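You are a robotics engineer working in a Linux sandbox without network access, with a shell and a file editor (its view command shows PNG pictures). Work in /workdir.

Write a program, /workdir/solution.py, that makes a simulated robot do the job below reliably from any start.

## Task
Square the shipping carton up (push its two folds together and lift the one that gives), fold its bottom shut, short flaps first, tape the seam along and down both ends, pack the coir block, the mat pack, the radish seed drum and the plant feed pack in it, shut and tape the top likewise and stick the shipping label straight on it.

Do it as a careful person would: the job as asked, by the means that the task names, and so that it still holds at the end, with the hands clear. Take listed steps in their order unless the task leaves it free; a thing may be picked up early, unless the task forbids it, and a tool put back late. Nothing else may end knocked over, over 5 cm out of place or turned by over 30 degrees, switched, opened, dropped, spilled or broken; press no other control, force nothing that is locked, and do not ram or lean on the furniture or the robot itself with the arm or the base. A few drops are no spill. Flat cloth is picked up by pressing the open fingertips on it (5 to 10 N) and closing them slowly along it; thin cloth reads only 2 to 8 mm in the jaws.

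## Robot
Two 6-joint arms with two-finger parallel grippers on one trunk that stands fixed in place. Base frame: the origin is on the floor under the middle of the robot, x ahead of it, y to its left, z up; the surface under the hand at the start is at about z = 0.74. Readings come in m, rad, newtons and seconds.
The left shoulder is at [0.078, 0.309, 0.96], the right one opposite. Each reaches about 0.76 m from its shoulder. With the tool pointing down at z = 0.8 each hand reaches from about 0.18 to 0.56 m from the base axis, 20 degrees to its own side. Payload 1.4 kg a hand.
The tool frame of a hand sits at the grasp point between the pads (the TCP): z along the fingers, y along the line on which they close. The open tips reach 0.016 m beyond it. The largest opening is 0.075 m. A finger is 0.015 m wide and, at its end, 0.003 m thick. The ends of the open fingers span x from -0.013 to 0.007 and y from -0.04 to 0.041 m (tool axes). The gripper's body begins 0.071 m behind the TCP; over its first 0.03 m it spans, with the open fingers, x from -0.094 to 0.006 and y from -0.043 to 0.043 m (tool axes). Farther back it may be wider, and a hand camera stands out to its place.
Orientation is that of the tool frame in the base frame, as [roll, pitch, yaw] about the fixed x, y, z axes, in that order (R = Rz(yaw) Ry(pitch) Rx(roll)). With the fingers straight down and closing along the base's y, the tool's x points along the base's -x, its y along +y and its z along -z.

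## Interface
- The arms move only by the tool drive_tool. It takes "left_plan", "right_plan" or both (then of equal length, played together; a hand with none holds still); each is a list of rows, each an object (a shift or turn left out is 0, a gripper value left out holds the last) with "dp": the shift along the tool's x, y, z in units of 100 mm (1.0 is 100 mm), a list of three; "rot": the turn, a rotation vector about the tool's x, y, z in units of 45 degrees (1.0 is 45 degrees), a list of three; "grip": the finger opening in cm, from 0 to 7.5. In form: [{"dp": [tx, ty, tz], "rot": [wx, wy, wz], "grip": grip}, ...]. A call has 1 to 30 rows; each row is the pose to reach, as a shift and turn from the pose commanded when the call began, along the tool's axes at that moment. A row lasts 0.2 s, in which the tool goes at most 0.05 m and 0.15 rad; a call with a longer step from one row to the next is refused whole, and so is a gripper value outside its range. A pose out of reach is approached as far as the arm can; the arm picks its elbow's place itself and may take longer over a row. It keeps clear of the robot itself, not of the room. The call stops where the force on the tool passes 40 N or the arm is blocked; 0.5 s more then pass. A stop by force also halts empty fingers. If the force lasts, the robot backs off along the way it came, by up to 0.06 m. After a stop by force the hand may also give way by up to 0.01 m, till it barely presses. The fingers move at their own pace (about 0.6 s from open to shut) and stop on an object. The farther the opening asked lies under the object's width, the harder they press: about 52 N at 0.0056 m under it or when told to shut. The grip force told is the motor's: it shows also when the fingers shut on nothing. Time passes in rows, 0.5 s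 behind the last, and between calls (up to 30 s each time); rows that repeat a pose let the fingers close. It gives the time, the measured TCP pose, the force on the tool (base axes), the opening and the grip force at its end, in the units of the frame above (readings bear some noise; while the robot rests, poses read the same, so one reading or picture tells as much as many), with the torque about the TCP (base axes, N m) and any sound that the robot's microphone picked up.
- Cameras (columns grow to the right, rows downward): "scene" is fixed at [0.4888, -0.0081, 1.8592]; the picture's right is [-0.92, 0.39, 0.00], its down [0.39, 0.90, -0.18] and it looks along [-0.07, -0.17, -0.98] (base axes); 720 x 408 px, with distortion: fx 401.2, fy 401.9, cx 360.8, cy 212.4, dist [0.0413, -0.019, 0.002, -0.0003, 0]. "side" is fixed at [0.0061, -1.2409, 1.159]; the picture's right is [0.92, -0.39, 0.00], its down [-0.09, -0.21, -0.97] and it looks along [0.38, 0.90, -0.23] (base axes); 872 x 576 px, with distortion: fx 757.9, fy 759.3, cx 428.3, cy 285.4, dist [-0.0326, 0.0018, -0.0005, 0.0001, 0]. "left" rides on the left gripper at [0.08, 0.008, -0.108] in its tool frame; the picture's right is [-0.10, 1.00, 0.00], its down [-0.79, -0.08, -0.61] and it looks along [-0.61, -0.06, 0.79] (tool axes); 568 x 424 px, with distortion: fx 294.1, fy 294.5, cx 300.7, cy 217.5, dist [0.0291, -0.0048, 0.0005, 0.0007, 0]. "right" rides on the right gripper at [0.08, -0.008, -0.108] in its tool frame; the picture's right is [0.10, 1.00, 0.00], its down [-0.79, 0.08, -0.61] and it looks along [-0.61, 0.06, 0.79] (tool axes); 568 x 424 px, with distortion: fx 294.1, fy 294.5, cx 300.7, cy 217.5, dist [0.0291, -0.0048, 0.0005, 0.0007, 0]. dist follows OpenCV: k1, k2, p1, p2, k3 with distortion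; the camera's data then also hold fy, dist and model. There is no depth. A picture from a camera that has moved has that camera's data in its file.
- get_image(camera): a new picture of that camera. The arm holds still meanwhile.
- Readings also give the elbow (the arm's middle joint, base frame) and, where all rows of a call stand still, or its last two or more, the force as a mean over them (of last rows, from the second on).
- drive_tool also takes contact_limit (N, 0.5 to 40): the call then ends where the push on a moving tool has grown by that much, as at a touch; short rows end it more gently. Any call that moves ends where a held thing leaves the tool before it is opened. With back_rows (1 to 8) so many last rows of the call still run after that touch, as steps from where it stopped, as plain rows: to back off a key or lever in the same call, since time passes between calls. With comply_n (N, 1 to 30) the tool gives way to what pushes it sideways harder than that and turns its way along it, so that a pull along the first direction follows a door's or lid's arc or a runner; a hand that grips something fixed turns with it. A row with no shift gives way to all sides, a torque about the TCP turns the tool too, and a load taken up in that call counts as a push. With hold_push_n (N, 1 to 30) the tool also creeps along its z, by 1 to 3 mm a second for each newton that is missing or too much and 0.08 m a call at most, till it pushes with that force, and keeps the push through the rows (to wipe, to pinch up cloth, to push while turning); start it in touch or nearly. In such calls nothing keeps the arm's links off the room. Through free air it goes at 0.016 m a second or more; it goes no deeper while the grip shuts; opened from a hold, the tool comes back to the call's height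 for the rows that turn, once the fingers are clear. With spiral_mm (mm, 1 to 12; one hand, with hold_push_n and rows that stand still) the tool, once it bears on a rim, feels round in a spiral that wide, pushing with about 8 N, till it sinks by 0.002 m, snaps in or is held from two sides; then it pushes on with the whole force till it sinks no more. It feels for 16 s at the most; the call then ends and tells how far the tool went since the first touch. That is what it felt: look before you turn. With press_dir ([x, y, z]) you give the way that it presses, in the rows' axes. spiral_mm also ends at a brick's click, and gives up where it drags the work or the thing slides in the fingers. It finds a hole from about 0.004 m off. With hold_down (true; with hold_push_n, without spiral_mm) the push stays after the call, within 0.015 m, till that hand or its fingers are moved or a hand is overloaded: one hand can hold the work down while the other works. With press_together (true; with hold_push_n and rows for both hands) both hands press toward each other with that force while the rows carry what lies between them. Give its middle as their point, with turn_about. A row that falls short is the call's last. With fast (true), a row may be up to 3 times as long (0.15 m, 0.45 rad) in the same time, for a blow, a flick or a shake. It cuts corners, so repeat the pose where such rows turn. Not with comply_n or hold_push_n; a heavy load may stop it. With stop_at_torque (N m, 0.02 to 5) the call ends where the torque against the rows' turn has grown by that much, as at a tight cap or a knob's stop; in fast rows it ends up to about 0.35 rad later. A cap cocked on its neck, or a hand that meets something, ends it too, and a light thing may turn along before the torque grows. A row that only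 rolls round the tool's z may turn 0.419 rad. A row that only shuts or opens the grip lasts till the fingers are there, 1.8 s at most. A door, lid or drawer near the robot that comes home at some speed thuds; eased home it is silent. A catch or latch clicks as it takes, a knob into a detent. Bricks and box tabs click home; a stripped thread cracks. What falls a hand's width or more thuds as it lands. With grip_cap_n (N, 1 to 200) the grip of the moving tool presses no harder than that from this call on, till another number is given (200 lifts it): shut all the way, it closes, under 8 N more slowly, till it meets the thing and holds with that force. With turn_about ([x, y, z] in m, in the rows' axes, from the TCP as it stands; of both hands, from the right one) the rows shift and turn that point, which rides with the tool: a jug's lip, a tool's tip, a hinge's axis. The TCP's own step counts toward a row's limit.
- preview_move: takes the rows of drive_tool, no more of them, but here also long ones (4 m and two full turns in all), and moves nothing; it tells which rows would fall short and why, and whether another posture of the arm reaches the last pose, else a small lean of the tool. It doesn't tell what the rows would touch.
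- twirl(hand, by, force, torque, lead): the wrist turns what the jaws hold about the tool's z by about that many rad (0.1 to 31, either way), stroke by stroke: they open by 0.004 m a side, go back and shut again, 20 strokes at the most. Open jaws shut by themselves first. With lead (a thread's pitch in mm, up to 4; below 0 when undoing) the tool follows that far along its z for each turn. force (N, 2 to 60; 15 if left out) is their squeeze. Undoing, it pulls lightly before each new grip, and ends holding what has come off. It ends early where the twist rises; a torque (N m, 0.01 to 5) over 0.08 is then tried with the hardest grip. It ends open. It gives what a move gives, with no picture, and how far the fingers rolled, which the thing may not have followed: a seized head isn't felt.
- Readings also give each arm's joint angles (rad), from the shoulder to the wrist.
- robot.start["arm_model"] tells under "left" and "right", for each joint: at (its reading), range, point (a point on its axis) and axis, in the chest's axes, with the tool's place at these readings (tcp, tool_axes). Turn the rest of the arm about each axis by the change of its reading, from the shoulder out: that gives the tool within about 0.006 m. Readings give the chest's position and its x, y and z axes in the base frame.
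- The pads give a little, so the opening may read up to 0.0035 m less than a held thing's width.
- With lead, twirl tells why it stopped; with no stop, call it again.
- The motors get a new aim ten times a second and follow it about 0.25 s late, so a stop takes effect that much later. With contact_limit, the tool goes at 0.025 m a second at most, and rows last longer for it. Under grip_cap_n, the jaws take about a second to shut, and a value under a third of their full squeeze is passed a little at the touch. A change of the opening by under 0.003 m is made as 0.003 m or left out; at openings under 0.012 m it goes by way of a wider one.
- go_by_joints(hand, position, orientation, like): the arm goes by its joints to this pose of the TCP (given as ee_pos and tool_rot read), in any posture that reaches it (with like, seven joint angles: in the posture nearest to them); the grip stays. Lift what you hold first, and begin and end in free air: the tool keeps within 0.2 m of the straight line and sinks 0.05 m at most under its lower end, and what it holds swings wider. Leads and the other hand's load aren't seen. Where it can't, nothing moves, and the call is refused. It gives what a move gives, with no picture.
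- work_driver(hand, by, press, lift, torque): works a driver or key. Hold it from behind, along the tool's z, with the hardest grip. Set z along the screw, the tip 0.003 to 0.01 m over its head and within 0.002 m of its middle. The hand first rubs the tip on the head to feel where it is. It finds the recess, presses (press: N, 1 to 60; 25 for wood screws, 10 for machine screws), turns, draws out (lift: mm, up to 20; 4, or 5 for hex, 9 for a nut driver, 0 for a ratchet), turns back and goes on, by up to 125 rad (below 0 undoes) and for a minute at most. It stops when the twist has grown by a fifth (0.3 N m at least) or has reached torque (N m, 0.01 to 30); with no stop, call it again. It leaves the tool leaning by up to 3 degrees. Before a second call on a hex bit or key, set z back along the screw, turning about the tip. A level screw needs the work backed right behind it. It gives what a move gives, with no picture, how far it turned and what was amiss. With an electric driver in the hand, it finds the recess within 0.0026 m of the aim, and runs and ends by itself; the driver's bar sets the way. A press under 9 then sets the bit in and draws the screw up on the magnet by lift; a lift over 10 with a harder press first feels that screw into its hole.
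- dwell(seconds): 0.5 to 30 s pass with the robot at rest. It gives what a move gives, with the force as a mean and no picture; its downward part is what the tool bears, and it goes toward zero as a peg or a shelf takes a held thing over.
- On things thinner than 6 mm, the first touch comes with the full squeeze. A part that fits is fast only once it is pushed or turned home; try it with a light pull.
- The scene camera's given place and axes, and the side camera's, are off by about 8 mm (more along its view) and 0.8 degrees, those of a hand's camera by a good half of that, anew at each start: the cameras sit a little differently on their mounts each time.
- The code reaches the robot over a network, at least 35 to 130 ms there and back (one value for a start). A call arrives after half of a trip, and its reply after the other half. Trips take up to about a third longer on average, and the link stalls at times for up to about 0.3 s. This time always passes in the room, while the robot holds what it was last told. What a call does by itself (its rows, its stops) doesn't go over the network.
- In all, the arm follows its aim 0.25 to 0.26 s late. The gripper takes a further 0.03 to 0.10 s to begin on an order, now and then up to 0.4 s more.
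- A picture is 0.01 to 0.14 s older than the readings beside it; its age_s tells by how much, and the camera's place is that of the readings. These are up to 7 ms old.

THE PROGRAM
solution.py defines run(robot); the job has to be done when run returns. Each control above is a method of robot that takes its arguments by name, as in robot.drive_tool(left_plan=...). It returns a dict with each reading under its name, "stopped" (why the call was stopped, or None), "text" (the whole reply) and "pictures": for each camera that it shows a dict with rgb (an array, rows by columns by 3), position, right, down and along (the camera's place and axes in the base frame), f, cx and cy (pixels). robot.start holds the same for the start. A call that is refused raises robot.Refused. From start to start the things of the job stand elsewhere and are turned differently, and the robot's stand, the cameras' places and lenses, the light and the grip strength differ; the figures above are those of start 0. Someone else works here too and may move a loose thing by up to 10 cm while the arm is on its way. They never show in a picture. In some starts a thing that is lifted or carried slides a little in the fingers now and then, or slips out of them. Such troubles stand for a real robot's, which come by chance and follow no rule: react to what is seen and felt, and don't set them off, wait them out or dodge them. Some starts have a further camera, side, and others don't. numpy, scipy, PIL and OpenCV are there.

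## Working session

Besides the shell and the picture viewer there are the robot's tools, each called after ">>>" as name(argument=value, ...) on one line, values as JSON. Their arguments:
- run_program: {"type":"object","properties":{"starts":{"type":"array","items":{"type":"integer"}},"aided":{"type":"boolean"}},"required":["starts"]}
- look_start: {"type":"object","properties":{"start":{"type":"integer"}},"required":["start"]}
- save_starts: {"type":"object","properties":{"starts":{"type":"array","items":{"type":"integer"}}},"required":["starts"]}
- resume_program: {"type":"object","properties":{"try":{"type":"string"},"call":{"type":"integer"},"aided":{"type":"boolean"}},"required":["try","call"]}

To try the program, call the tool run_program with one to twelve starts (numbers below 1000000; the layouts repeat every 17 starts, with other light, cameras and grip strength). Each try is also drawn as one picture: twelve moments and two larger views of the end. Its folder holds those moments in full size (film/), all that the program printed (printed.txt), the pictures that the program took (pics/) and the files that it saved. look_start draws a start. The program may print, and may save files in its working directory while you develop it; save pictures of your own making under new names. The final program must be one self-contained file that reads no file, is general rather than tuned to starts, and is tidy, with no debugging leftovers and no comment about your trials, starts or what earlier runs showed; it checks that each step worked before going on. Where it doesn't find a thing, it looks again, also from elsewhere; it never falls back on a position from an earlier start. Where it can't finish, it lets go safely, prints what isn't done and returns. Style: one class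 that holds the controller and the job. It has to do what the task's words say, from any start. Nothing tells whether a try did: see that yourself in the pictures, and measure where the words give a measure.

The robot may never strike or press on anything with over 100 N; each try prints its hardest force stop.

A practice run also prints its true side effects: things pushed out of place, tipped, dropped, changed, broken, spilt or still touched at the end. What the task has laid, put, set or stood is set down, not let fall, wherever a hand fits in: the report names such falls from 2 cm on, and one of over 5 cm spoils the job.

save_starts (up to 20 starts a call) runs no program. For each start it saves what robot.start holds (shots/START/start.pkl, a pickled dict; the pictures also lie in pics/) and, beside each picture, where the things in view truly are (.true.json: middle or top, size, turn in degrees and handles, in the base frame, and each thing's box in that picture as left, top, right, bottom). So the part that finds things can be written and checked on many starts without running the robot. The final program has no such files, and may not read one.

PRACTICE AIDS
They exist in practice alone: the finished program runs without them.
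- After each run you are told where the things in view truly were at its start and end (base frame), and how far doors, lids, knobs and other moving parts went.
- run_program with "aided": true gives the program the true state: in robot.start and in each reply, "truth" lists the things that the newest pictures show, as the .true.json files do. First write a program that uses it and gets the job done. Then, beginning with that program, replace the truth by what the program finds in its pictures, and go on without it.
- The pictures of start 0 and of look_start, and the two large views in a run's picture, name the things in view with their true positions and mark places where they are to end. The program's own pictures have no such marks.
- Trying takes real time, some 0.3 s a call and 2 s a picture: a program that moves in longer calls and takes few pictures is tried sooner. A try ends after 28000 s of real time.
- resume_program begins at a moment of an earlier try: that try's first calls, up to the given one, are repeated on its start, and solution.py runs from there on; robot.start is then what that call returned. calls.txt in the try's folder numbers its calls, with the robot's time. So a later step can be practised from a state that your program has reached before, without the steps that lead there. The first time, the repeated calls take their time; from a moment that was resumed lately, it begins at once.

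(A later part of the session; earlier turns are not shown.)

```bash
cd /workdir && for s in 11 14 16; do echo "### $s"; ./bx 072_start$s | tail -n +4 | head -16| cut -c1-140; awk '/^>> /{on=/long flaps/; n+=on} on&&n==1' runs/072_start$s/log.txt | grep -v "spot " | cut -c1-150 | sed 's/^ \([0-9]*\) [0-9]*s/\1/; s/0\././g' | head -34; done
```

```text
### 11
142 moving mat pack aside b:0,0,0,0 t:0,0,0,0 w2 [.524,-.202,.749] y-132 t2
163 moving plant feed pack aside b:0,0,0,0 t:0,0,0,0 w2 [.524,-.202,.749] y-132 t2
181 sliding flat carton b:0,0,0,0 t:0,0,0,0 w2 [.481,-.157,.749] y-100 t2
202 moving radish seed drum aside b:0,0,0,0 t:0,0,0,0 w2 [.481,-.157,.749] y-100 t2
220 sliding flat carton b:0,0,0,0 t:0,0,0,0 w2 [.463,-.164,.749] y-90 t2
249 squaring carton b:0,0,0,0 t:0,0,0,0 w2 [.463,-.167,.745] y-91 t0
275 squaring carton ! b:0,0,0,0 t:0,0,0,0 w2 [.459,-.171,.745] y-90 t0
304 squaring carton b:0,0,0,0 t:0,0,0,0 w16 [.462,-.178,.745] y-91 t0
328 squaring carton b:0,0,0,0 t:0,0,0,0 w15 [.464,-.186,.745] y-92 t0
352 squaring carton b:0,0,0,0 t:0,0,0,0 w15 [.465,-.192,.745] y-92 t0
376 squaring carton b:0,0,0,0 t:0,0,0,0 w16 [.463,-.202,.745] y-92 t0
400 squaring carton b:0,0,0,0 t:0,0,0,0 w92 [.464,-.194,.745] y-92 t0
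420 standing carton bottom up at - b:0,0,0,1 t:0,0,0,1 w90 [.358,-.024,.87] y-89 t90
445 folding bottom's short flaps b:81,84,0,-1 t:0,0,1,1 w89 [.358,-.025,.87] y-90 t90
466 standing carton bottom up at - b:81,84,0,-1 t:0,0,1,1 w89 [.409,-.097,.87] y-23 t90
490 folding bottom's long flaps b:86,87,52,17 t:0,0,3,-6 w90 [.388,-.166,.87] y-18 t90
>> folding the bottom's long flaps
467 L 466,44,1037 e-2,-1,-2 r1 F-12,6,-7 g40
468 R 399,-98,1035 e-2,0,-5 r1 F-6,-5,-5 g40
   confirm .76/390 at 440,-30,871 y-23 w88 79,86,2,-2 0,-1,4,0 err 0,-4,1 max 5
474 L 468,46,989 e-1,0,-6 r1 F12,-5,5 g40 R 400,-100,994 e-1,-1,-1 r1 F7,2,3 g40
475 L 455,25,989 e2,4,-6 r1 F-8,8,-6 g40 R 412,-76,992 e-4,-2,-2 r1 F-8,-8,-3 g40
      box b:81,84,7,5 t:0,0,0,1 w89 [.409, -.099, .87] y-22 t90
   fold 12 [8.0, 8.0] 6.5
476 L 451,21,990 e8,11,-2 r4 F11,3,6 g40 R 418,-68,992 e-9,-4,-1 r2 F1,-4,8 g41
      box b:82,84,25,15 t:0,0,1,0 w90 [.409, -.1, .87] y-23 t90
   fold 30 [17.0, 23.0] 6.907
477 L 451,23,988 e14,16,2 r5 F10,7,9 g38 R 418,-69,990 e-15,-9,4 r3 F-2,-7,12 g38
      box b:83,84,28,21 t:0,0,0,2 w90 [.41, -.099, .87] y-22 t90
   fold 42 [2.0, 26.0] 7.943
478 L 449,18,984 e12,10,2 r4 F6,6,6 g32 R 420,-65,980 e-14,-4,-2 r2 F-3,-6,8 g32
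      box b:85,87,44,31 t:0,0,2,0 w90 [.41, -.101, .87] y-22 t90
   fold 45 [3.0, 38.0] 9.443
479 L 445,5,990 e8,-4,25 r4 F3,4,16 g15 R 421,-62,941 e-13,0,-25 r5 F0,0,6 g9
      box b:89,89,85,16 t:0,0,14,-20 w89 [.399, -.129, .868] y-22 t91
   fold 56 [41.0, 8.0] 1.514
480 L 419,6,889 e-16,6,-48 r7 F0,0,1 g0 R 416,-61,904 e-21,-6,-33 r7 F0,1,6 g0
      box b:90,90,90,17 t:0,0,14,-7 w90 [.387, -.168, .87] y-18 t90
   fold 82 [128.0, 122.0] 1.099
482 L 449,25,1029 e0,-1,-2 r0 F-12,5,-5 g0 R 420,-80,1027 e-1,-1,-5 r0 F-6,-4,-6 g0
      box b:86,87,52,17 t:0,0,3,-6 w90 [.388, -.166, .87] y-18 t90
483 L 367,115,1020 e0,0,-1 r1 F9,-2,2 g0
484 R 374,-164,1008 e1,0,-3 r1 F-7,2,-4 g0
   guesses [.1, .09, .79, .56]
   carton .79/415 at 411,-96,871 y-18 w91 82,87,54,47 0,0,4,-7 err 0,-3,1 max 4
== 490 folding the bottom's long flaps
   park False [.336, -.685, .774] 16.625 .065 .24 .052
### 14
154 moving coir block aside b:0,0,0,0 t:0,0,0,0 w2 [.437,-.041,.736] y-87 t0
175 laying tape gun ready b:0,0,0,0 t:0,0,0,0 w2 [.437,-.041,.736] y-87 t0
204 squaring carton b:0,0,0,0 t:0,0,0,0 w92 [.439,-.042,.736] y-88 t0
222 standing carton bottom up at - b:0,0,0,0 t:0,0,1,1 w90 [.329,-.049,.86] y-59 t90
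241 standing carton bottom up at - b:0,0,0,0 t:0,0,1,1 w89 [.35,-.033,.86] y-90 t90
266 folding bottom's short flaps b:83,82,0,-1 t:0,0,1,1 w89 [.35,-.032,.86] y-90 t90
285 standing carton bottom up at - b:83,82,0,-1 t:0,0,1,1 w88 [.396,-.096,.86] y-24 t90
>> folding the bottom's long flaps
286 L 451,48,1027 e-1,-3,-2 r0 F-10,5,-6 g40
287 R 384,-91,1024 e-2,0,-4 r1 F-6,-5,-3 g40
   confirm .73/382 at 424,-24,858 y-24 w89 84,82,1,-1 1,-1,4,1 err -5,2,-2 max 6
293 L 450,51,978 e-2,-1,-6 r1 F11,-4,3 g40 R 385,-92,981 e-1,-1,-3 r1 F8,3,3 g40
294 L 440,33,978 e2,5,-5 r1 F-8,10,-4 g40 R 398,-69,979 e-3,-2,-4 r1 F-8,-9,-3 g40
      box b:83,82,6,5 t:0,0,0,1 w88 [.4, -.093, .86] y-22 t89
   fold 12 [7.0, 9.0] 6.5
295 L 435,27,977 e8,9,-4 r3 F10,4,5 g41 R 403,-60,978 e-9,-2,-2 r2 F1,0,6 g41
      box b:84,82,24,19 t:0,0,2,0 w89 [.4, -.095, .86] y-22 t90
   fold 30 [19.0, 25.0] 6.916
296 L 436,32,973 e15,17,1 r5 F10,8,8 g32 R 403,-62,974 e-16,-8,2 r3 F-3,-7,10 g32
      box b:84,83,29,24 t:0,0,0,2 w89 [.401, -.093, .86] y-22 t90
   fold 44 [21.0, 3.0] 7.724
297 L 433,25,972 e12,9,4 r4 F2,9,13 g28 R 403,-62,960 e-16,-6,-7 r4 F-3,-5,6 g26
      box b:87,86,51,22 t:0,0,8,-6 w89 [.397, -.104, .86] y-22 t90
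   fold 47 [32.0, 41.0] 9.224
298 L 422,6,972 e1,-10,22 r5 F3,5,17 g8 R 406,-51,927 e-13,5,-23 r4 F0,0,7 g4
      box b:85,88,50,-21 t:0,0,8,-21 w91 [.356, -.172, .86] y-26 t92
   fold 59 [49.0, 82.0] 1.29
299 L 426,14,949 e8,7,28 r5 F-2,13,21 g3 R 402,-55,912 e-21,-7,-8 r5 F-8,-10,21 g0
      box b:87,89,66,-51 t:0,0,8,-21 w92 [.346, -.188, .86] y-27 t92
   fold 88 [57.0, 96.0] 9.586
300 L 427,16,946 e9,9,30 r5 F-3,13,21 g3 R 402,-55,908 e-21,-8,-8 r6 F-8,-8,22 g0
      box b:87,89,66,-54 t:0,0,8,-21 w92 [.347, -.188, .86] y-27 t92
   fold 92 [58.0, 102.0] 1.665
301 L 428,19,940 e10,11,24 r5 F-3,15,20 g3 R 402,-55,908 e-21,-8,-9 r6 F-7,-10,23 g0
      box b:87,89,67,-59 t:0,0,8,-21 w92 [.347, -.188, .86] y-27 t92
   fold 92 [61.0, 102.0] 11.855
302 L 428,19,940 e10,12,24 r5 F2,13,21 g4 R 401,-56,907 e-21,-8,-9 r6 F-7,-9,24 g0
   fold 92 [62.0, 103.0] 12.874
303 L 429,20,937 e11,13,21 r5 F1,13,21 g4 R 401,-56,907 e-22,-8,-9 r6 F-6,-6,24 g0
      box b:87,89,67,-62 t:0,0,8,-21 w92 [.347, -.188, .86] y-27 t92
   fold 92 [64.0, 103.0] 13.84
### 16
143 laying tape gun ready b:0,0,0,0 t:0,0,0,0 w2 [.373,.052,.739] y-93 t0
161 sliding flat carton b:0,0,0,0 t:0,0,0,0 w2 [.391,.04,.739] y-91 t0
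190 squaring carton b:0,0,0,0 t:0,0,0,0 w92 [.391,.042,.739] y-92 t0
208 standing carton bottom up at - b:0,0,0,0 t:0,0,1,0 w88 [.324,-.005,.864] y-120 t90
227 standing carton bottom up at - b:0,0,1,0 t:0,0,0,0 w85 [.345,-.026,.864] y-90 t90
251 folding bottom's short flaps b:79,81,-1,-1 t:0,0,0,0 w87 [.345,-.028,.864] y-90 t90
270 standing carton bottom up at - b:79,80,-1,-1 t:0,0,0,0 w87 [.393,-.096,.864] y-24 t90
298 folding bottom's long flaps b:87,88,14,53 t:0,0,-1,4 w87 [.426,-.015,.864] y-21 t90
320 setting carton straight b:87,88,14,52 t:0,0,0,3 w87 [.398,-.102,.864] y-23 t90
396 taping bottom ! b:88,86,14,53 t:0,0,1,5 w92 [.429,-.118,.864] y-18 t90
469 taping bottom ! b:88,86,15,53 t:-1,1,0,8 w91 [.451,-.129,.864] y-16 t90
491 setting carton straight b:88,85,14,52 t:-1,1,-1,8 w91 [.448,-.121,.864] y-24 t90
513 setting carton straight b:88,85,14,52 t:-1,1,0,8 w91 [.404,-.104,.864] y-24 t90
587 taping bottom b:88,86,14,53 t:-1,1,0,7 w91 [.405,-.11,.864] y-23 t90
625 taping bottom ! b:88,86,14,53 t:-1,1,0,7 w91 [.405,-.11,.864] y-23 t90
699 taping bottom b:88,85,14,52 t:-1,1,0,7 w91 [.402,-.123,.864] y-24 t90
>> folding the bottom's long flaps
271 L 455,47,1034 e-1,-1,-1 r1 F-10,6,-6 g40
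272 R 385,-93,1029 e-1,0,-5 r1 F-6,-4,-5 g41
   confirm .75/502 at 428,-23,865 y-24 w88 77,83,-3,2 0,-2,0,2 err 2,4,1 max 5
278 L 455,47,986 e-1,-1,-4 r1 F12,-4,5 g40 R 385,-94,987 e-1,0,-1 r0 F6,3,3 g41
279 L 444,28,985 e1,3,-4 r1 F-6,9,-2 g41 R 401,-71,985 e-2,-3,-3 r1 F-7,-10,-4 g41
      box b:79,80,6,6 t:0,0,0,0 w88 [.396, -.094, .864] y-24 t90
   fold 12 [9.0, 8.0] 6.5
280 L 441,25,986 e9,10,0 r3 F12,2,7 g41 R 406,-68,987 e-9,-11,1 r3 F1,-4,9 g41
      box b:79,80,16,16 t:0,0,0,1 w89 [.398, -.094, .864] y-24 t90
   fold 31 [17.0, 17.0] 6.839
281 L 442,29,987 e14,17,4 r6 F11,7,10 g41 R 407,-67,987 e-13,-13,4 r3 F-2,-8,14 g41
      box b:80,81,17,16 t:0,0,-1,3 w90 [.399, -.092, .864] y-24 t90
   fold 39 [15.0, 2.0] 8.212
282 L 442,29,986 e14,17,4 r6 F11,9,11 g41 R 407,-66,987 e-13,-12,4 r3 F-4,-9,14 g41
      box b:80,81,18,18 t:0,0,-2,3 w89 [.399, -.091, .864] y-24 t90
   fold 40 [16.0, 22.0] 9.712
283 L 442,29,985 e15,18,4 r6 F10,9,10 g38 R 407,-66,985 e-13,-12,4 r3 F-4,-10,14 g38
      box b:81,81,19,19 t:0,0,-2,4 w89 [.399, -.091, .864] y-24 t90
   fold 41 [17.0, 23.0] 11.212
284 L 442,29,984 e15,18,4 r6 F7,12,9 g36 R 407,-67,983 e-13,-12,3 r3 F-4,-10,15 g36
      box b:81,81,21,20 t:0,0,-2,4 w89 [.4, -.091, .864] y-24 t90
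   fold 42 [18.0, 24.0] 12.712
285 L 442,30,982 e15,18,4 r7 F7,13,10 g34 R 408,-66,981 e-13,-11,3 r3 F-4,-12,16 g33
      box b:82,82,22,22 t:0,0,-3,5 w89 [.4, -.09, .864] y-24 t90
   fold 43 [19.0, 27.0] 14.212
286 L 441,30,980 e15,17,4 r7 F8,13,14 g31 R 408,-65,979 e-13,-10,2 r3 F-6,-12,16 g31
      box b:83,83,25,25 t:0,0,-3,5 w89 [.4, -.089, .864] y-24 t90
   fold 45 [21.0, 3.0] 15.712
287 L 402,-7,946 e-24,-20,-26 r6 F1,2,5 g24 R 416,-46,979 e-5,10,6 r3 F-1,-2,8 g25
      box b:88,88,27,69 t:0,0,-2,5 w90 [.411, -.067, .864] y-22 t90
   fold 48 [83.0, 48.0] 16.0
288 L 400,5,892 e-24,0,-34 r7 F-4,-1,11 g0 R 373,-75,848 e-52,-27,-78 r18 F1,1,3 g0
      box b:114,90,14,90 t:0,0,-2,5 w88 [.425, -.03, .864] y-18 t90
```

```bash
cd /workdir && awk '/^>> /{on=/squaring/; n+=on; c=0} /confirm/{c=1} /   carton/{if(on&&n>2)print; c=0} on&&c&&(n==1||n==3||n==4)' runs/072_start11/log.txt | sed 's/b:[0-9,.-]* t:[0-9,.-]* //; s/ g0//g; s/^ \([0-9]*\) [0-9]*s/\1/; s/0\././g; s/ *box/ box/' | cut -c1-120; sed -n 1,45p src/10_shapes.py
```

```text
   confirm .86/291 at 465,-242,752 y-91 w-1 0,0,0,0 0,0,0,0 err 3,-3,1 max 5
228 L 465,-36,808 e0,-2,-1 r0 F-10,6,0 R 457,-440,811 e0,0,-1 r0 F-11,2,0
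229 L 462,-56,761 e-3,-2,3 r0 F-12,9,5 R 455,-431,760 e-3,-6,1 r2 F7,-6,1
230 L 461,-67,764 e-5,-13,6 r2 F8,21,2 R 455,-416,760 e-3,8,-2 r1 F7,-28,-1
 box w2 [.463, -.168, .749] y-91 t2
231 R 452,-415,782 e-5,8,-3 r2 F8,-28,-2
 box w2 [.463, -.168, .756] y-91 t3
232 L 465,-49,759 e-1,4,2 r2 F11,1,3 R 470,-364,930 e12,-70,25 r15 F-2,-18,5
 box w2 [.47, -.146, .8] y-88 t26
233 L 466,-46,760 e1,8,2 r1 F-12,10,7 R 454,-443,818 e-1,-1,-1 r1 F-9,4,1
 box w2 [.464, -.157, .745] y-92 t0
234 R 454,-385,876 e-1,1,-5 r1 F9,-4,1 g60
235 R 455,-393,810 e-2,1,-1 r0 F-9,2,1 g60
236 L 469,-55,759 e4,-3,2 r1 F12,-2,-1 R 441,-230,878 e-17,5,-21 r5 F7,-3,-1 g60
 box w2 [.463, -.167, .745] y-91 t0
237 L 465,-26,799 e-1,2,-8 r1 F-2,0,-4
238 L 285,462,1035 e0,0,3 r1 F5,2,4
239 R 445,-167,843 e-14,-3,-18 r4 F-4,-2,2 g60
241 R 456,-318,937 e0,0,-3 r0 F-8,5,-3 g60
242 R 381,-286,975 e0,1,-2 r1 F6,-2,1
243 L 381,-39,990 e-2,-2,-2 r1 F-9,8,-5
   guesses [.33, .98, .24, .97, .2, .2, .06]
   confirm .94/260 at 461,-249,751 y-90 w1 0,0,0,0 0,0,0,0 err 2,-3,2 max 4
283 L 458,-41,809 e0,-2,1 r1 F-8,4,1 R 458,-443,812 e2,2,0 r0 F-1,0,-3
284 L 452,-66,760 e-6,-7,2 r1 F-14,12,5 R 452,-433,760 e-4,-3,1 r2 F9,-7,1
 box w2 [.459, -.175, .745] y-90 t0
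285 L 450,-71,763 e-8,-12,5 r1 F8,19,6 R 451,-425,760 e-5,5,-2 r1 F6,-27,-2
 box w2 [.459, -.174, .745] y-90 t0
286 R 454,-421,789 e-2,7,4 r1 F7,-26,1
 box w13 [.459, -.174, .745] y-90 t0
287 L 453,-62,759 e-5,-5,2 r2 F9,0,2 R 453,-287,907 e-1,12,2 r2 F-2,-2,-3
 box w90 [.459, -.175, .747] y-89 t1
288 L 453,-64,759 e-5,-6,1 r1 F-11,6,4 R 454,-443,818 e-1,5,-1 r0 F-9,4,1
 box w32 [.459, -.175, .745] y-89 t0
289 R 454,-384,878 e1,7,-3 r2 F7,-2,0 g60
290 R 455,-391,810 e0,9,-1 r2 F-10,2,1 g60
 box w14 [.459, -.175, .748] y-89 t1
291 L 456,-67,759 e-2,-10,2 r1 F9,-3,0 R 437,-228,884 e-16,12,-16 r5 F8,-3,0 g60
 box w15 [.463, -.178, .749] y-91 t2
292 L 454,-37,803 e-4,-5,-5 r1 F-1,0,-5
 box w16 [.462, -.178, .745] y-91 t0
293 L 284,462,1029 e-2,-1,-3 r1 F4,2,3
294 R 438,-165,849 e-16,3,-11 r4 F-1,-2,3 g60
296 R 453,-317,941 e0,6,1 r1 F-9,4,-2 g60
297 R 381,-291,977 e-1,3,2 r1 F7,-4,2
298 L 368,-52,984 e-6,-4,0 r2 F-9,9,-5
   guesses [.29, .51, .05, .51, .19, .89, .11]
   carton .89/342 at 461,-253,769 y-91 w15 0,1,0,0 -1,0,2,-1 err 0,-3,1 max 3
   confirm .92/311 at 463,-254,768 y-91 w16 0,2,2,-1 0,0,1,0 err 2,-3,0 max 4
312 L 467,-51,811 e3,-4,3 r1 F-14,6,1 R 453,-434,842 e0,-1,-4 r1 F8,-4,0 g60
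313 L 465,-65,761 e1,2,3 r1 F-12,11,4
314 R 453,-403,809 e0,5,-2 r1 F-8,1,2 g60
 box w16 [.463, -.178, .751] y-92 t3
315 L 464,-76,759 e1,-11,2 r2 F12,-4,-2 R 439,-236,882 e-16,12,-17 r5 F8,-3,0 g60
 box w15 [.464, -.186, .749] y-92 t2
316 L 461,-45,803 e-2,-4,-4 r1 F-2,0,-3
 box w15 [.464, -.186, .745] y-92 t0
317 L 283,460,1029 e-3,-3,-3 r1 F4,1,3
318 R 440,-172,849 e-16,5,-12 r4 F-1,-1,2 g60
320 R 454,-325,941 e1,6,1 r2 F-8,4,-2 g60
321 R 384,-299,976 e-1,4,2 r2 F7,-3,1
322 L 372,-61,983 e-5,-4,-1 r2 F-9,8,-6
   guesses [.29, .9, .14, .9, .15, .89, .12]
   carton .90/340 at 461,-261,769 y-92 w15 0,2,0,0 -1,0,2,-1 err 0,-3,1 max 4
   carton .94/352 at 461,-267,769 y-93 w15 0,2,0,0 0,0,3,0 err 0,-2,1 max 3
   carton .94/367 at 460,-277,769 y-92 w15 0,4,0,1 0,0,3,0 err -1,-3,1 max 3
   carton .72/452 at 465,-192,825 y-92 w92 1,1,-1,3 1,1,3,2 err 1,-2,3 max 3


# ---------------------------------------------------------------- the things

LENGTH, WIDTH, HEIGHT, CARD, FLAP = 0.21, 0.15, 0.101, 0.0035, 0.0765
WALLS = ("front", "right", "back", "left")
LONG, SHORT = WALLS[::2], WALLS[1::2]
GOODS = {"coir block": vec(0.085, 0.052, 0.032), "mat pack": vec(0.095, 0.05, 0.028),
         "radish seed drum": vec(0.05, 0.05, 0.044), "plant feed pack": vec(0.04, 0.04, 0.042)}
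SLOTS = {"mat pack": (-0.066, -0.012), "coir block": (0.066, -0.015), "radish seed drum": (0, 0.028), "plant feed pack": (0, -0.034)}
ROLL, ROLLER, ROLLER_RADIUS = vec(0.125, 0.026, 0), vec(0.234, -0.034, 0), 0.012
GUN_BALLS = np.vstack([np.linspace((-0.05, 0, 0, 0.018), (0.06, 0, 0, 0.018), 4), (0.19, -0.01, 0, 0.029), (0.222, -0.028, 0, 0.028),
                       [(*ROLL + 0.03 * rot(Z, angle)[:, 0], 0.029) for angle in range(0, 360, 45)]])
WORKING_GRASP, GRASP_STIFFNESS = Way(0.035 * X, leaning(0, 10, 180)), 32
TABLE, LABEL, FEEDER = vec(0.7, 1.2), vec(0.114, 0.076), vec(0.118, 0.12, 0.075)


def carton_plates(carton):
    """Walls and flaps in the carton's axes: x along the seam, y from bottom to top, z from front to back.

    Each plate has its x along the crease, its y toward the top and its z outward.
    """
    lean = WIDTH * vec(cos(carton.angle), 0, sin(carton.angle))
    corners = np.array([ZERO, LENGTH * X, LENGTH * X + lean, lean]) - (LENGTH * X + lean) / 2
    plates = {}
    for k, wall in enumerate(WALLS):
        a, b = corners[k], corners[(k + 1) % 4]
        axes = np.column_stack([unit(a - b), Y, np.cross(unit(a - b), Y)])
        middle, half = (a + b) / 2 + CARD / 2 * axes[:, 2], vec(norm(a - b) / 2, HEIGHT / 2 - 0.004 * (k % 2), CARD / 2)
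        plates[wall] = Box(middle, half, axes)
        for end in (-1, 1):
            folded = axes @ rot(X, -end * carton.flaps.get((wall, end), 0))
            plates[wall, end] = Box(middle + end * (half[1] * Y + FLAP / 2 * folded[:, 1]),
                                    vec(half[0] - 0.003, FLAP / 2, CARD / 2), folded)
    return plates


def tape_track(at):
    """The roller's way up the far wall, along the seam and down the near wall, measured from the lid's middle.

    Gives the roller's axis, the way ahead, the way into the card and the lean of the gun's handle.
    """
    end, radius = 0.0985, 0.022
    bend = radius * np.pi / 2
    R = rot(Y, np.interp(at, (-end - bend, -end, end, end + bend), (90, 0, 0, -90)))
```

```bash
cd /workdir && cat src/50_find.py
```

```text
    # ------------------------------------------------------------ finding the things

    def spot(self, name, views, reach=None, leeway=0.0):
        """Looks for a thing in pictures, anywhere or within reach of where it last was. Gives the best match and notes it, if it is sure."""
        known = self.things.get(name)
        others = [box for other, thing in (self.things | self.packed).items() if name not in (other, "carton") for box in solid(thing)]
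        views = [changed(view, nearness=nearness(view, others)) for view in views]

        def allowed(p):
            on_table = self.inside_table(p) > -0.02 if self.table and name not in ("table", "leaflet") else p[:, 0] > 0
            return on_table & (norm(p - known.p) < reach) if reach else on_table

        def match(size, looks, doubt=0.0):
            best = search(views, looks, self.table_z + {"gun": 0.029, "carton": 0.006}.get(name, 0),
                          allowed, range(-60, 61, 8) if name in ("table", "leaflet") else range(0, 360, 15))
            return changed(best, kind=name, size=size, score=best.score - doubt, angle=2, flaps={})

        tipped = fallen_looks(name) if name in GOODS and name in self.fallen else []
        found = max([match(GOODS.get(name), LOOKS[name])] + [match(*way, 0.1) for way in tipped], key=lambda best: best.score)
        found.sure = found.score > SURE[name] and found.seen > (0.2 if name in ("table", "leaflet") else 0.7)
        log('   spot', self.tell_spot(name, found, found.sure))
        if found.sure and name == "table":
            self.table = found
        elif found.sure and not (leeway and norm(found.p - known.p) < leeway):
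            self.things[name] = found
        return found

    def spot_best(self, name, *sets, **options):
        return any(self.spot(name, views, **options).sure for views in sets)

    def hunt(self, name):
        """Looks for a thing from above, and with the hands' cameras at whatever is like it and all over the table."""
        self.stow(*SIDE)
        views, seen = [self.look("scene")], []
        guess = self.things[name].p if name in self.things else vec(0.4, {"gun": -0.5, "feeder": 0.4}.get(name, 0), self.table_z)
        unseen = sorted((vec(*arm_foot(hand)[:2], self.table_z) + far * rot(Z, side * azimuth)[:, 0] for (hand, side), (far, azimuth)
                         in product(SIDE.items(), ((0.4, -40), (0.6, -20), (0.3, 0), (0.55, 15), (0.42, 40), (0.38, 70)))),
                        key=lambda point: -norm(point - guess)) + [guess]
        while unseen:
            found = self.spot(name, views if self.mounts["scene"].any() else views[-1:])
            checked = any(norm(found.p - point) < 0.1 for point in seen)
            if found.sure and (checked or name not in GOODS):
                return
            seen.append(found.p if seen and found.score > 0.55 and not checked else unseen.pop())
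            hand = self.nearer_hand(seen[-1])
            with suppress(Trouble):
                self.stow(OTHER[hand])
                self.aim_camera(hand, seen[-1], seen[-1] - arm_foot(hand) - 0.5 * Z, 0.38)
                views.append(self.look(hand))
        raise Trouble(f"the {name} is nowhere to be seen")

    @staticmethod
    def nearer_hand(point):
        return "left" if point[1] > 0 else "right"

    def survey(self):
        """Finds everything on the table, and calibrates arms and cameras on the flat carton."""
        self.stow(*SIDE)
        views = [self.first_view, self.look("scene")]
        for name in LOOKS:
            self.spot(name, views)
        if "carton" not in self.things:
            self.hunt("carton")
        for hand in SIDE:
            for way in self.survey_poses(hand, 12):
                with suppress(Trouble):
                    self.travel(**{hand: way})
                    views.append(self.look(hand))
            self.stow(hand)
        for _ in range(2):
            self.orient_flat_carton(views)
            fit = self.calibrate(views)
        log('   calibrated', fit)
        if fit < 0.6:
            raise Trouble("the pictures of the flat carton do not agree")
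        missing = [name for name in LOOKS if name != "carton" and not self.spot_best(name, views[:2], views)]
        for name in missing:
            self.things.pop(name, None)
            self.hunt(name)

    def orient_flat_carton(self, views):
        """The slit between the upper flaps lies off the middle, away from the fold that gives."""
        carton = self.things["carton"]
        slits = vec(*product(np.linspace(0.02, 0.04, 21), (-0.11, -0.09, -0.07, 0.07, 0.09, 0.11), (0.005,))).reshape(21, 6, 3)
        depth = np.zeros(2)
        for view, k in product(views, (0, 1)):
            pixels = project(view, carton.p + slits @ (carton.R @ rot(Z, 180 * k)).T)
            if sample(view.open, pixels).all() and (view.camera == "scene" or self.mounts[view.camera].any()):
                light = sample(view.tints[..., 0], pixels).mean(1)
                depth[k] += np.median(light) - light.min()
        log('   slit', depth)
        self.things["carton"] = changed(carton, R=carton.R @ rot(Z, 180 * (depth[0] > depth[1])))

    def fit_carton(self, views, guess, reaches):
        """Fits the carton's place, squareness and loose flaps to its outline. Its score is the share of the outline that shows."""
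        loose = [(wall, end) for wall in WALLS for end in (-1, 1) if end not in self.taped and guess.angle > 5]
        spread = np.r_[0.03, 0.03, 0.002, 15, 0.5 if self.taped or guess.angle < 5 else 15, [6] * len(loose)]
        others = [box for name, thing in self.things.items() if name != "carton" for box in solid(thing)]

        def model(x):
            carton = changed(guess, R=rot(Z, x[3]) @ guess.R, angle=guess.angle + x[4])
            low = min(plate.centre @ carton.R[2] - np.abs(carton.R[2] @ plate.axes) @ plate.half
                      for key, plate in carton_plates(carton).items() if key in WALLS or key in loose and abs(carton.R[2, 1]) > 0.5)
            carton.p = vec(*guess.p[:2], self.table_z - low + CARD * (bool(self.taped) and carton.R[2, 1] > 0.5)) + x[:3]
            carton.flaps = guess.flaps | {key: guess.flaps.get(key, 0) + turn for key, turn in zip(loose, x[5:])}
            return carton, placed(carton_plates(carton).values(), carton.p, carton.R)

        def misses(x):
            boxes = model(x)[1]
            return np.concatenate([((project(view, spots(boxes, which, local)) - found) * normal).sum(1)
                                   for view, which, local, found, normal in matches])

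        x = np.zeros(len(spread))
        for reach in reaches:
            boxes, matches, count = model(x)[1], [], 1
            for view in views:
                which, local, normal = outline(view, boxes)
                points = spots(boxes, which, local)
                pixels = project(view, points)
                offset, fall = find_steps(view, pixels, normal, reach if view.camera in SIDE else max(reach / 2.5, 3))
                shown = ~behind(view.p, points, others) & (sample(view.open, pixels + vec(-5, 0, 5)[:, None, None] * normal).min(0) > 0.5)
                good, count = shown & (fall > 0.18), count + shown.sum()
                matches.append((view, which[good], local[good], (pixels + offset[:, None] * normal)[good], normal[good]))
            x = improve(misses, x, spread, reach / 4, 0.15)
        return changed(model(x)[0], score=np.sum(np.abs(misses(x)) < 2) / count, count=count)

    def find_carton(self, views, before):
        """Finds the carton as the last step should have left it or, failing that, as it may be instead."""
        expected, reaches = self.things["carton"], (24, 14, 8, 5, 3)

        def anywhere(guess):
            points = np.vstack([lattice(plate._replace(half=plate.half * (0.93, 0.93, 0)), 3)[::3] for plate in carton_plates(guess).values()])
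            found = search(views, [("card", points @ guess.R.T)], guess.p[2], lambda p: norm(p - guess.p) < 0.2, range(-60, 61, 10))
            return self.fit_carton(views, changed(guess, p=found.p, R=found.R @ guess.R) if found.score else guess, reaches)

        best = self.fit_carton(views, expected, reaches)
        if best.score < 0.75:
            guesses = [expected, before]
            if abs(expected.R[2, 2]) > 0.5:
                guesses += [changed(expected, angle=angle, p=vec(*expected.p[:2], self.table_z + CARD + WIDTH / 2 * sin(angle))) for angle in (20, 40, 60)]
            fits = [best, self.fit_carton(views, before, reaches), *map(anywhere, guesses)]
            log('   guesses', [round(fit.score, 2) for fit in fits])
            best = max(fits, key=lambda fit: fit.score + 0.03 * (fit is fits[0]))
        log('   carton', self.tell_carton(best))
        if best.score < 0.45:
            raise Trouble("the carton is not to be made out")
        self.things["carton"] = best

    def watch(self, hand):
        self.aim_camera(hand, self.things["carton"].p, vec(0.4, -0.65 * SIDE[hand], -0.65), 0.36)

    def observe(self, before):
        """Looks at the carton from both sides and from above, and finds the loose things anew."""
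        for hand in sorted(SIDE, key=lambda hand: self.aim(hand).p[2]):
            self.watch(hand)
        views = [self.look(camera) for camera in self.mounts]
        self.find_carton(views, before)
        for name in ("gun", *GOODS):
            if name in self.things:
                self.spot_best(name, views[-1:], views, reach=0.16, leeway=0.025)
        if len(self.taped) == 2:
            self.label = self.find_label(views)

    def confirm(self, name, *hands):
        """Just before hands meet a thing, looks whether it is still there."""
        known = self.things[name]
        if self.rehearsal:
            return known
        views = [self.look(camera) for camera in (*hands, "scene")]
        if name == "carton":
            found = self.fit_carton(views, known, (10, 5, 3))
            log('   confirm', self.tell_carton(found))
            if found.count > 40 and (found.score < 0.35 or norm(found.p - known.p) > 0.01):
                raise Trouble("the carton has moved")
            return known
        found = trace(views[0], known) if name in GOODS else None
        log('   confirm', found and self.tell_spot(name, changed(found, seen=1), found.score > 0.85))
        if found and found.score > 0.85:
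            self.things[name] = found
        elif not self.spot(name, views, 0.16).sure:
            self.tries[name] += 1
            if self.tries[name] % 2:
                self.missed = name
                raise Trouble(f"the {name} is not where it was")
        elif norm(self.things[name].p - known.p) > 0.02 or np.any(self.things[name].size != known.size):
            raise Trouble(f"the {name} has moved")
        return self.things[name]
```

```bash
cd /workdir
cat > x1.py <<'E'
class Dry(Dev):
    def work_on(self):
        first=True
        for st,dn,lt,lz,force in ((30,3,3,0,21),(30,9,3,0,21),(30,9,-20,0,21),(30,3,-20,0,21),(18,9,-20,0,21),(30,9,-30,0.003,21),(45,9,-20,0,21),(10,6,3,0,21),(30,9,-20,0,15),(30,3,-20,0,15),(18,9,-20,0,15),(30,9,-10,0,15),(30,9,-30,0.003,15),(45,9,-20,0,15)):
            self.pic('scene'); t=self.robot.T['shipping carton']; yaw=t['yaw']; u=rot(Z,yaw)[:,0]; roll=wrap(yaw+90,180)
            fold=vec(*t['centre'][:2],self.table_z+CARD)-(LENGTH/2+0.011)*u
            def corner(a): return fold+(LENGTH+WIDTH*cos(a))*u+WIDTH*sin(a)*Z
            def stop(a,push=ZERO,off=ZERO): return by_tip(fold-0.003*u+off,leaning(yaw,st,roll),0.0,push)
            def beside(a,push=ZERO,off=ZERO): return by_tip(corner(a)+0.003*u+(lz-0.003)*Z+off,leaning(yaw,lt,roll)@rot(Y,-min(a/3,15)),0.0,push)
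            if first: self.travel(left=stop(2,off=.05*Z),right=beside(2,off=.05*Z+.026*u)); first=False
            else: self.move(left=stop(2,off=.04*Z),right=beside(2,off=.04*Z+.026*u))
            self.settle(*SIDE)
            try:
                self.move(.05,left=stop(2,-5*Z),right=[beside(1,-Z,.026*u),beside(1,-4*u-Z)])
                self.move(.04,left=stop(2,force*u-dn*Z),right=beside(2,-force*u))
                self.move(.02,right=beside(11,-force*u)); self.pic('scene'); T=self.robot.T; l=self.reading
                log('RES',st,dn,lt,lz,force,'w',T['left wall']['now'],T.get('right wall',{}).get('now'),'t',T['shipping carton']['tilt'],l['left_ft_force'],l['right_ft_force'],self.pose('left').p-self.aim('left').p,self.pose('right').p-self.aim('right').p)
                self.move(.04,right=beside(2,-force*u))
                self.move(.06,left=stop(2,-2*Z),right=beside(2))
                self.move(.06,left=stop(2,off=.005*Z-.005*u),right=[beside(2,off=.01*u),beside(2,off=.01*u+.05*Z),beside(2,off=-.06*u+.05*Z),beside(2,-8*Z,off=-.06*u+.008*Z)],hold=10)
                self.move(.06,left=stop(2,off=.04*Z),right=[beside(2,-8*Z,off=-.06*u+.008*Z),beside(2,-8*Z-3*u,off=-.07*u+.008*Z),beside(2,off=-.07*u+.04*Z)])
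            except Trouble as e: log('RES',e); self.recover(); first=True
E
./rs 072_start11 220; ./mk - st.py x1.py
```

```text
/workdir/runs/072_start11 call 220
```

>>> resume_program(try="072_start11", call=220, aided=true)

```text
start 11: the program ran to its end; ended at 727 s after 157 calls; force stops 0; side effects: none; picture: runs/073_start11/film.png
truly, at the start (base frame, m): shipping carton middle [0.524, -0.202, 0.745], turned -132.0 degrees; coir block middle [0.466, 0.05, 0.76], turned -96.0 degrees; shipping carton inside top [0.491, -0.172, 0.822], turned -132.0 degrees; mat pack middle [0.65, 0.02, 0.758], turned -40.0 degrees; radish seed drum middle [0.59, -0.411, 0.766], turned 154.0 degrees; plant feed pack middle [0.67, -0.48, 0.765], turned 170.0 degrees; shipping label middle [0.692, 0.147, 0.819], turned -76.0 degrees; green tape gun middle [0.412, -0.643, 0.773], turned 14.0 degrees; shipping carton right wall middle [0.403, -0.336, 0.748], turned to 2.0 degrees (shut 90.0, open 0.0); shipping carton right bottom flap middle [0.34, -0.278, 0.748], turned to -0.0 degrees (shut 90.0, open 0.0); shipping carton right top flap middle [0.466, -0.392, 0.748], turned to -0.0 degrees (shut 90.0, open 0.0); shipping carton back wall middle [0.423, -0.313, 0.754], turned to 178.0 degrees (shut 90.0, open 0.0); shipping carton back bottom flap middle [0.357, -0.253, 0.754], turned to 0.0 degrees (shut 90.0, open 0.0); shipping carton back top flap middle [0.489, -0.373, 0.754], turned to 0.0 degrees (shut 90.0, open 0.0)
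truly, at the end (base frame, m): shipping carton middle [0.417, 0.238, 0.745], turned -81.0 degrees; coir block middle [0.317, -0.515, 0.76], turned 141.0 degrees; shipping carton inside top [0.373, 0.23, 0.822], turned -81.0 degrees; mat pack middle [0.501, 0.38, 0.758], turned 9.0 degrees; radish seed drum middle [0.382, -0.425, 0.766], turned 167.0 degrees; plant feed pack middle [0.275, -0.618, 0.765], turned 124.0 degrees; shipping label middle [0.692, 0.147, 0.819], turned -76.0 degrees; green tape gun middle [0.412, -0.643, 0.773], turned 14.0 degrees
truly, parts that move: shipping carton right wall turns from 90 (shut) to 0 (open) degrees: 2 at the start, 2 to 2.1 on the way, 2 at the end; shipping carton right bottom flap turns from 90 (shut) to 0 (open) degrees: -0 at the start, -0 to -0 on the way, 0 at the end; shipping carton right top flap turns from 90 (shut) to 0 (open) degrees: -0 at the start, -0 to 0.2 on the way, 0 at the end; shipping carton back wall turns from 90 (shut) to 0 (open) degrees: 178 at the start, 177.9 to 178 on the way, 178 at the end; shipping carton back bottom flap turns from 90 (shut) to 0 (open) degrees: 0 at the start, 0 to 0.4 on the way, 0.4 at the end; shipping carton back top flap turns from 90 (shut) to 0 (open) degrees: 0 at the start, 0 to 0.2 on the way, 0.2 at the end; shipping carton front bottom flap turns from 90 (shut) to 0 (open) degrees: 0 at the start, 0 to 0.3 on the way, 0.2 at the end; shipping carton left bottom flap turns from 90 (shut) to 0 (open) degrees: 0 at the start, 0 to 0.3 on the way, 0.1 at the end
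```

```bash
cd /workdir && grep -E "RES|EXC" runs/073*/log.txt | sed 's/0\././g; s/, /,/g'
```

```text
RES 30 3 3 0 21 w 2.0 2.0 t 2 [-7.8,25.4,8.7] [8.6,-21.8,-1.3] [-.01,-.004,.004] [-.005,.011,-.005]
RES 30 9 3 0 21 w 2.1 2.1 t 3 [.6,2.6,12.1] [8.8,-21.2,-.8] [-.007,-.0,.003] [-.006,.012,-.003]
RES 30 9 -20 0 21 w 2.0 2.0 t 3 [-4.1,21.3,11.4] [9.2,-22.6,-1.1] [-.011,-.002,.003] [-.006,.01,-.001]
RES 30 3 -20 0 21 w 2.0 2.0 t 3 [-6.6,22.9,8.2] [1.9,-21.0,-2.0] [-.007,.0,.003] [-.007,.013,-.003]
RES 18 9 -20 0 21 w 2.0 2.0 t 3 [-6.8,22.1,13.9] [1.6,-2.4,-1.2] [-.005,.001,.003] [-.007,.014,-.002]
RES 30 9 -30 .003 21 w 2.0 2.0 t 4 [-5.0,21.1,14.1] [1.9,-21.7,-1.3] [-.009,-.002,.002] [-.01,.008,-.001]
RES 45 9 -20 0 21 w 2.0 2.0 t 3 [-8.5,21.6,13.4] [11.5,-2.9,-2.2] [.0,-.004,.001] [-.007,.006,-.002]
RES 10 6 3 0 21 w 2.0 2.0 t 4 [-5.8,21.8,13.3] [13.8,-15.9,-1.5] [-.005,-.002,.002] [-.005,.01,-.003]
RES 30 9 -20 0 15 w 2.0 2.0 t 4 [-3.6,17.0,15.1] [13.3,-15.2,-1.5] [-.008,-.003,.001] [-.005,.005,-.005]
RES 30 3 -20 0 15 w 2.0 2.0 t 4 [-6.1,15.2,8.1] [13.8,-12.2,-1.9] [-.007,.001,.002] [-.006,.009,-.003]
RES 18 9 -20 0 15 w 2.0 2.0 t 4 [-2.6,14.3,5.5] [14.3,-9.9,-2.1] [-.007,.003,-.014] [-.008,.012,-.004]
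RES 30 9 -10 0 15 w 2.0 2.0 t 6 [-2.3,13.0,4.9] [13.6,-8.3,-2.4] [-.003,-.002,-.014] [-.004,.009,-.003]
RES 30 9 -30 .003 15 w 2.0 2.0 t 6 [-3.4,12.0,9.1] [13.9,-8.6,-2.4] [-.003,.003,-.016] [-.01,.012,-.001]
RES 45 9 -20 0 15 w 2.0 2.0 t 3 [-7.8,9.3,7.7] [15.2,-7.4,-1.8] [.009,.001,-.011] [-.01,.011,-.002]
```

```bash
cd /workdir && python3 - <<'E'
s=open('x1.py').read()
a=s.index('        for st,dn'); b=s.index('\n',a)
s=s[:a]+'        for st,dn,lt,lz,forces in ((30,7,-25,0,(20,24,24.1,27,30,33,36)),(30,7,3,0,(20,24,27,30,33,36)),(30,7,-25,0,(20,24,27,30,33,36))):'+s[b:]
a=s.index('                self.move(.04,left=stop(2,force'); b=s.index('                self.move(.04,right=beside(2,-force*u))')
s=s[:a]+'''                self.move(.04,left=stop(2,18*u-dn*Z),right=beside(2,-20*u))
                for force in forces:
                    self.move(.04,left=stop(2,(force-2)*u-dn*Z),right=beside(11,-force*u))
                    if force%1: self.wait(20)
                    self.pic('scene'); T=self.robot.T; l=self.reading
                    log('RES',lt,force,'w',T['left wall']['now'],'t',T['shipping carton']['tilt'],np.round(l['left_ft_force']),np.round(l['right_ft_force']),mm(self.pose('left').p-self.aim('left').p),mm(self.pose('right').p-self.aim('right').p))
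'''+s[b:]
open('x1.py','w').write(s)
E
./mk - st.py x1.py
```

```text
(no output)
```

>>> resume_program(try="072_start11", call=220, aided=true)

```text
start 11: the program ran to its end; ended at 530 s after 74 calls; force stops 0; side effects: none; picture: runs/074_start11/film.png
truly, at the start (base frame, m): shipping carton middle [0.524, -0.202, 0.745], turned -132.0 degrees; coir block middle [0.466, 0.05, 0.76], turned -96.0 degrees; shipping carton inside top [0.491, -0.172, 0.822], turned -132.0 degrees; mat pack middle [0.65, 0.02, 0.758], turned -40.0 degrees; radish seed drum middle [0.59, -0.411, 0.766], turned 154.0 degrees; plant feed pack middle [0.67, -0.48, 0.765], turned 170.0 degrees; shipping label middle [0.692, 0.147, 0.819], turned -76.0 degrees; green tape gun middle [0.412, -0.643, 0.773], turned 14.0 degrees; shipping carton right wall middle [0.403, -0.336, 0.748], turned to 2.0 degrees (shut 90.0, open 0.0); shipping carton right bottom flap middle [0.34, -0.278, 0.748], turned to -0.0 degrees (shut 90.0, open 0.0); shipping carton right top flap middle [0.466, -0.392, 0.748], turned to -0.0 degrees (shut 90.0, open 0.0); shipping carton back wall middle [0.423, -0.313, 0.754], turned to 178.0 degrees (shut 90.0, open 0.0); shipping carton back bottom flap middle [0.357, -0.253, 0.754], turned to 0.0 degrees (shut 90.0, open 0.0); shipping carton back top flap middle [0.489, -0.373, 0.754], turned to 0.0 degrees (shut 90.0, open 0.0)
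truly, at the end (base frame, m): shipping carton middle [0.437, -0.136, 0.745], turned -89.0 degrees; coir block middle [0.317, -0.515, 0.76], turned 141.0 degrees; shipping carton inside top [0.392, -0.137, 0.822], turned -89.0 degrees; mat pack middle [0.493, 0.278, 0.758], turned -5.0 degrees; radish seed drum middle [0.382, -0.43, 0.766], turned 166.0 degrees; plant feed pack middle [0.275, -0.618, 0.765], turned 124.0 degrees; shipping label middle [0.692, 0.147, 0.819], turned -76.0 degrees; green tape gun middle [0.412, -0.643, 0.773], turned 14.0 degrees; shipping carton back bottom flap middle [0.35, -0.287, 0.754], turned to 0.0 degrees (shut 90.0, open 0.0)
truly, parts that move: shipping carton right wall turns from 90 (shut) to 0 (open) degrees: 2 at the start, 2 to 13.9 on the way, 2 at the end; shipping carton right bottom flap turns from 90 (shut) to 0 (open) degrees: -0 at the start, -0 to 0.1 on the way, 0.1 at the end; shipping carton right top flap turns from 90 (shut) to 0 (open) degrees: -0 at the start, -0 to 0.3 on the way, 0.3 at the end; shipping carton back wall turns from 90 (shut) to 0 (open) degrees: 178 at the start, 166.1 to 178 on the way, 178 at the end; shipping carton back bottom flap turns from 90 (shut) to 0 (open) degrees: 0 at the start, 0 to 0.4 on the way, 0 at the end; shipping carton back top flap turns from 90 (shut) to 0 (open) degrees: 0 at the start, -0.4 to 0.2 on the way, -0.4 at the end; shipping carton left bottom flap turns from 90 (shut) to 0 (open) degrees: 0.3 at the start, 0.2 to 0.5 on the way, 0.3 at the end; shipping carton front bottom flap turns from 90 (shut) to 0 (open) degrees: 0 at the start, -0.1 to 0.2 on the way, 0 at the end
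```

```bash
cd /workdir && grep -E "RES|EXC" runs/074*/log.txt | sed 's/\.0\b//g; s/, /,/g' | cut -c1-150
```

```text
RES -25 20 w 2 t 1 [-4,22,14] [9,-22,-2] -8,2,3 -6,14,-3
RES -25 24 w 2 t 2 [4,22,13] [7,-23,-1] -9,1,4 -8,16,-1
RES -25 24.1 w 2 t 2 [4,22,13] [6,-23,-2] -9,1,4 -8,16,-1
RES -25 27 w 2 t 2 [-5,30,14] [6,-26,0] -9,0,4 -7,17,-1
RES -25 30 w 2 t 2 [-1,30,13] [3,-27,0] -9,-1,5 -7,18,-1
RES -25 33 w 2 t 2 [-3,34,14] [7,-32,-0] -9,-2,5 -8,19,1
RES a move was cut short: stopped in row 3 (right hand): the arm was blocked; the commanded pose is now the measured one
RES 3 20 w 3.1 t 4 [-2,19,12] [6,-23,-0] -7,-7,3 -2,6,0
RES 3 24 w 13.8 t 0 [3,20,13] [5,-26,1] -8,-8,3 0,9,5
RES 3 27 w 13.9 t 0 [2,24,12] [1,-27,2] -8,-9,4 0,10,5
RES a move was cut short: stopped in row 3 (right hand): the arm was blocked; the commanded pose is now the measured one
RES -25 20 w 2 t 3 [-0,19,14] [7,-24,-2] -8,-6,3 -2,6,-3
RES -25 24 w 2 t 4 [-4,24,13] [6,-27,-1] -8,-7,3 -2,7,1
RES -25 27 w 2 t 4 [-4,27,13] [3,-28,-1] -8,-8,3 -2,9,0
RES -25 30 w 2 t 4 [-2,28,11] [2,-30,-0] -8,-9,4 -2,10,0
RES a move was cut short: stopped in row 3 (right hand): the arm was blocked; the commanded pose is now the measured one
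```

```bash
cd /workdir && python3 - <<'E'
s=open('x1.py').read()
a=s.index('        for st,dn'); b=s.index('\n',a)
s=s[:a]+'        forces=(13,16,19,22,25,27)\n        for st,dn,lt,lz in ((30,7,12,0),(30,7,22,0),(30,7,3,0),(0,7,3,0),(30,7,3,0.004),(30,0,3,0),(30,7,-7,0),(-10,5,12,0),(30,7,12,0)):'+s[b:]
s=s.replace("stop(2,18*u-dn*Z),right=beside(2,-20*u)","stop(2,11*u-dn*Z),right=beside(2,-13*u)")
s=s.replace("                    log('RES',lt,force,","                    if T['left wall']['now']>5: break\n                if 1:\n                    log('RES',st,dn,lt,lz,force,")
open('x1.py','w').write(s)
E
./mk - st.py x1.py
```

```text
(no output)
```

>>> resume_program(try="072_start11", call=220, aided=true)

```text
start 11: the program ran to its end; ended at 668 s after 184 calls; force stops 0; side effects: none; picture: runs/075_start11/film.png
truly, at the start (base frame, m): shipping carton middle [0.524, -0.202, 0.745], turned -132.0 degrees; coir block middle [0.466, 0.05, 0.76], turned -96.0 degrees; shipping carton inside top [0.491, -0.172, 0.822], turned -132.0 degrees; mat pack middle [0.65, 0.02, 0.758], turned -40.0 degrees; radish seed drum middle [0.59, -0.411, 0.766], turned 154.0 degrees; plant feed pack middle [0.67, -0.48, 0.765], turned 170.0 degrees; shipping label middle [0.692, 0.147, 0.819], turned -76.0 degrees; green tape gun middle [0.412, -0.643, 0.773], turned 14.0 degrees; shipping carton right wall middle [0.403, -0.336, 0.748], turned to 2.0 degrees (shut 90.0, open 0.0); shipping carton right bottom flap middle [0.34, -0.278, 0.748], turned to -0.0 degrees (shut 90.0, open 0.0); shipping carton right top flap middle [0.466, -0.392, 0.748], turned to -0.0 degrees (shut 90.0, open 0.0); shipping carton back wall middle [0.423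, -0.313, 0.754], turned to 178.0 degrees (shut 90.0, open 0.0); shipping carton back bottom flap middle [0.357, -0.253, 0.754], turned to 0.0 degrees (shut 90.0, open 0.0); shipping carton back top flap middle [0.489, -0.373, 0.754], turned to 0.0 degrees (shut 90.0, open 0.0)
truly, at the end (base frame, m): shipping carton middle [0.408, 0.073, 0.745], turned -72.0 degrees; coir block middle [0.317, -0.515, 0.76], turned 141.0 degrees; shipping carton inside top [0.366, 0.059, 0.822], turned -72.0 degrees; mat pack middle [0.493, 0.278, 0.758], turned -5.0 degrees; radish seed drum middle [0.38, -0.424, 0.766], turned 174.0 degrees; plant feed pack middle [0.275, -0.618, 0.765], turned 124.0 degrees; shipping label middle [0.692, 0.147, 0.819], turned -76.0 degrees; green tape gun middle [0.412, -0.643, 0.773], turned 14.0 degrees
truly, parts that move: shipping carton right wall turns from 90 (shut) to 0 (open) degrees: 2 at the start, 2 to 11.4 on the way, 2 at the end; shipping carton right bottom flap turns from 90 (shut) to 0 (open) degrees: -0 at the start, -0 to -0 on the way, -0 at the end; shipping carton right top flap turns from 90 (shut) to 0 (open) degrees: -0 at the start, -0 to 0.5 on the way, 0.3 at the end; shipping carton back wall turns from 90 (shut) to 0 (open) degrees: 178 at the start, 168.6 to 178 on the way, 178 at the end; shipping carton back bottom flap turns from 90 (shut) to 0 (open) degrees: 0 at the start, 0 to 0.4 on the way, 0.4 at the end; shipping carton back top flap turns from 90 (shut) to 0 (open) degrees: 0 at the start, -0.1 to 0 on the way, -0 at the end; shipping carton left bottom flap turns from 90 (shut) to 0 (open) degrees: 0.3 at the start, 0 to 0.3 on the way, 0 at the end; shipping carton front bottom flap turns from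 90 (shut) to 0 (open) degrees: 0 at the start, 0 to 0.6 on the way, 0.3 at the end
```

```bash
cd /workdir && grep -E "RES|EXC" runs/075*/log.txt | sed 's/\.0\b//g; s/, /,/g' | cut -c1-150
```

```text
RES 30 7 12 0 27 w 2 t 2 [-2,28,12] [7,-25,-2] -10,-4,4 -1,13,-6
RES 30 7 22 0 25 w 10.6 t 0 [-2,23,10] [7,-21,-1] -7,1,4 0,12,-4
RES 30 7 3 0 25 w 11.4 t 0 [-7,25,12] [9,-25,0] -10,-2,3 -4,14,-1
RES 0 7 3 0 27 w 2 t 3 [-4,23,14] [11,-25,-1] -4,-5,3 -7,12,-4
RES 30 7 3 0.004 27 w 2 t 4 [-8,26,12] [12,-25,-1] -9,-5,3 -3,11,-2
RES 30 0 3 0 25 w 11 t 0 [-6,22,5] [10,-22,0] -6,-1,3 -7,14,-2
RES 30 7 -7 0 27 w 2 t 3 [-8,24,13] [12,-23,-2] -10,-3,3 -7,13,-4
RES -10 5 12 0 27 w 2 t 3 [-6,22,13] [16,-20,-1] -1,-6,1 -3,7,-5
RES 30 7 12 0 25 w 11.2 t 0 [-7,21,12] [16,-20,0] -7,-4,2 -1,10,-2
```

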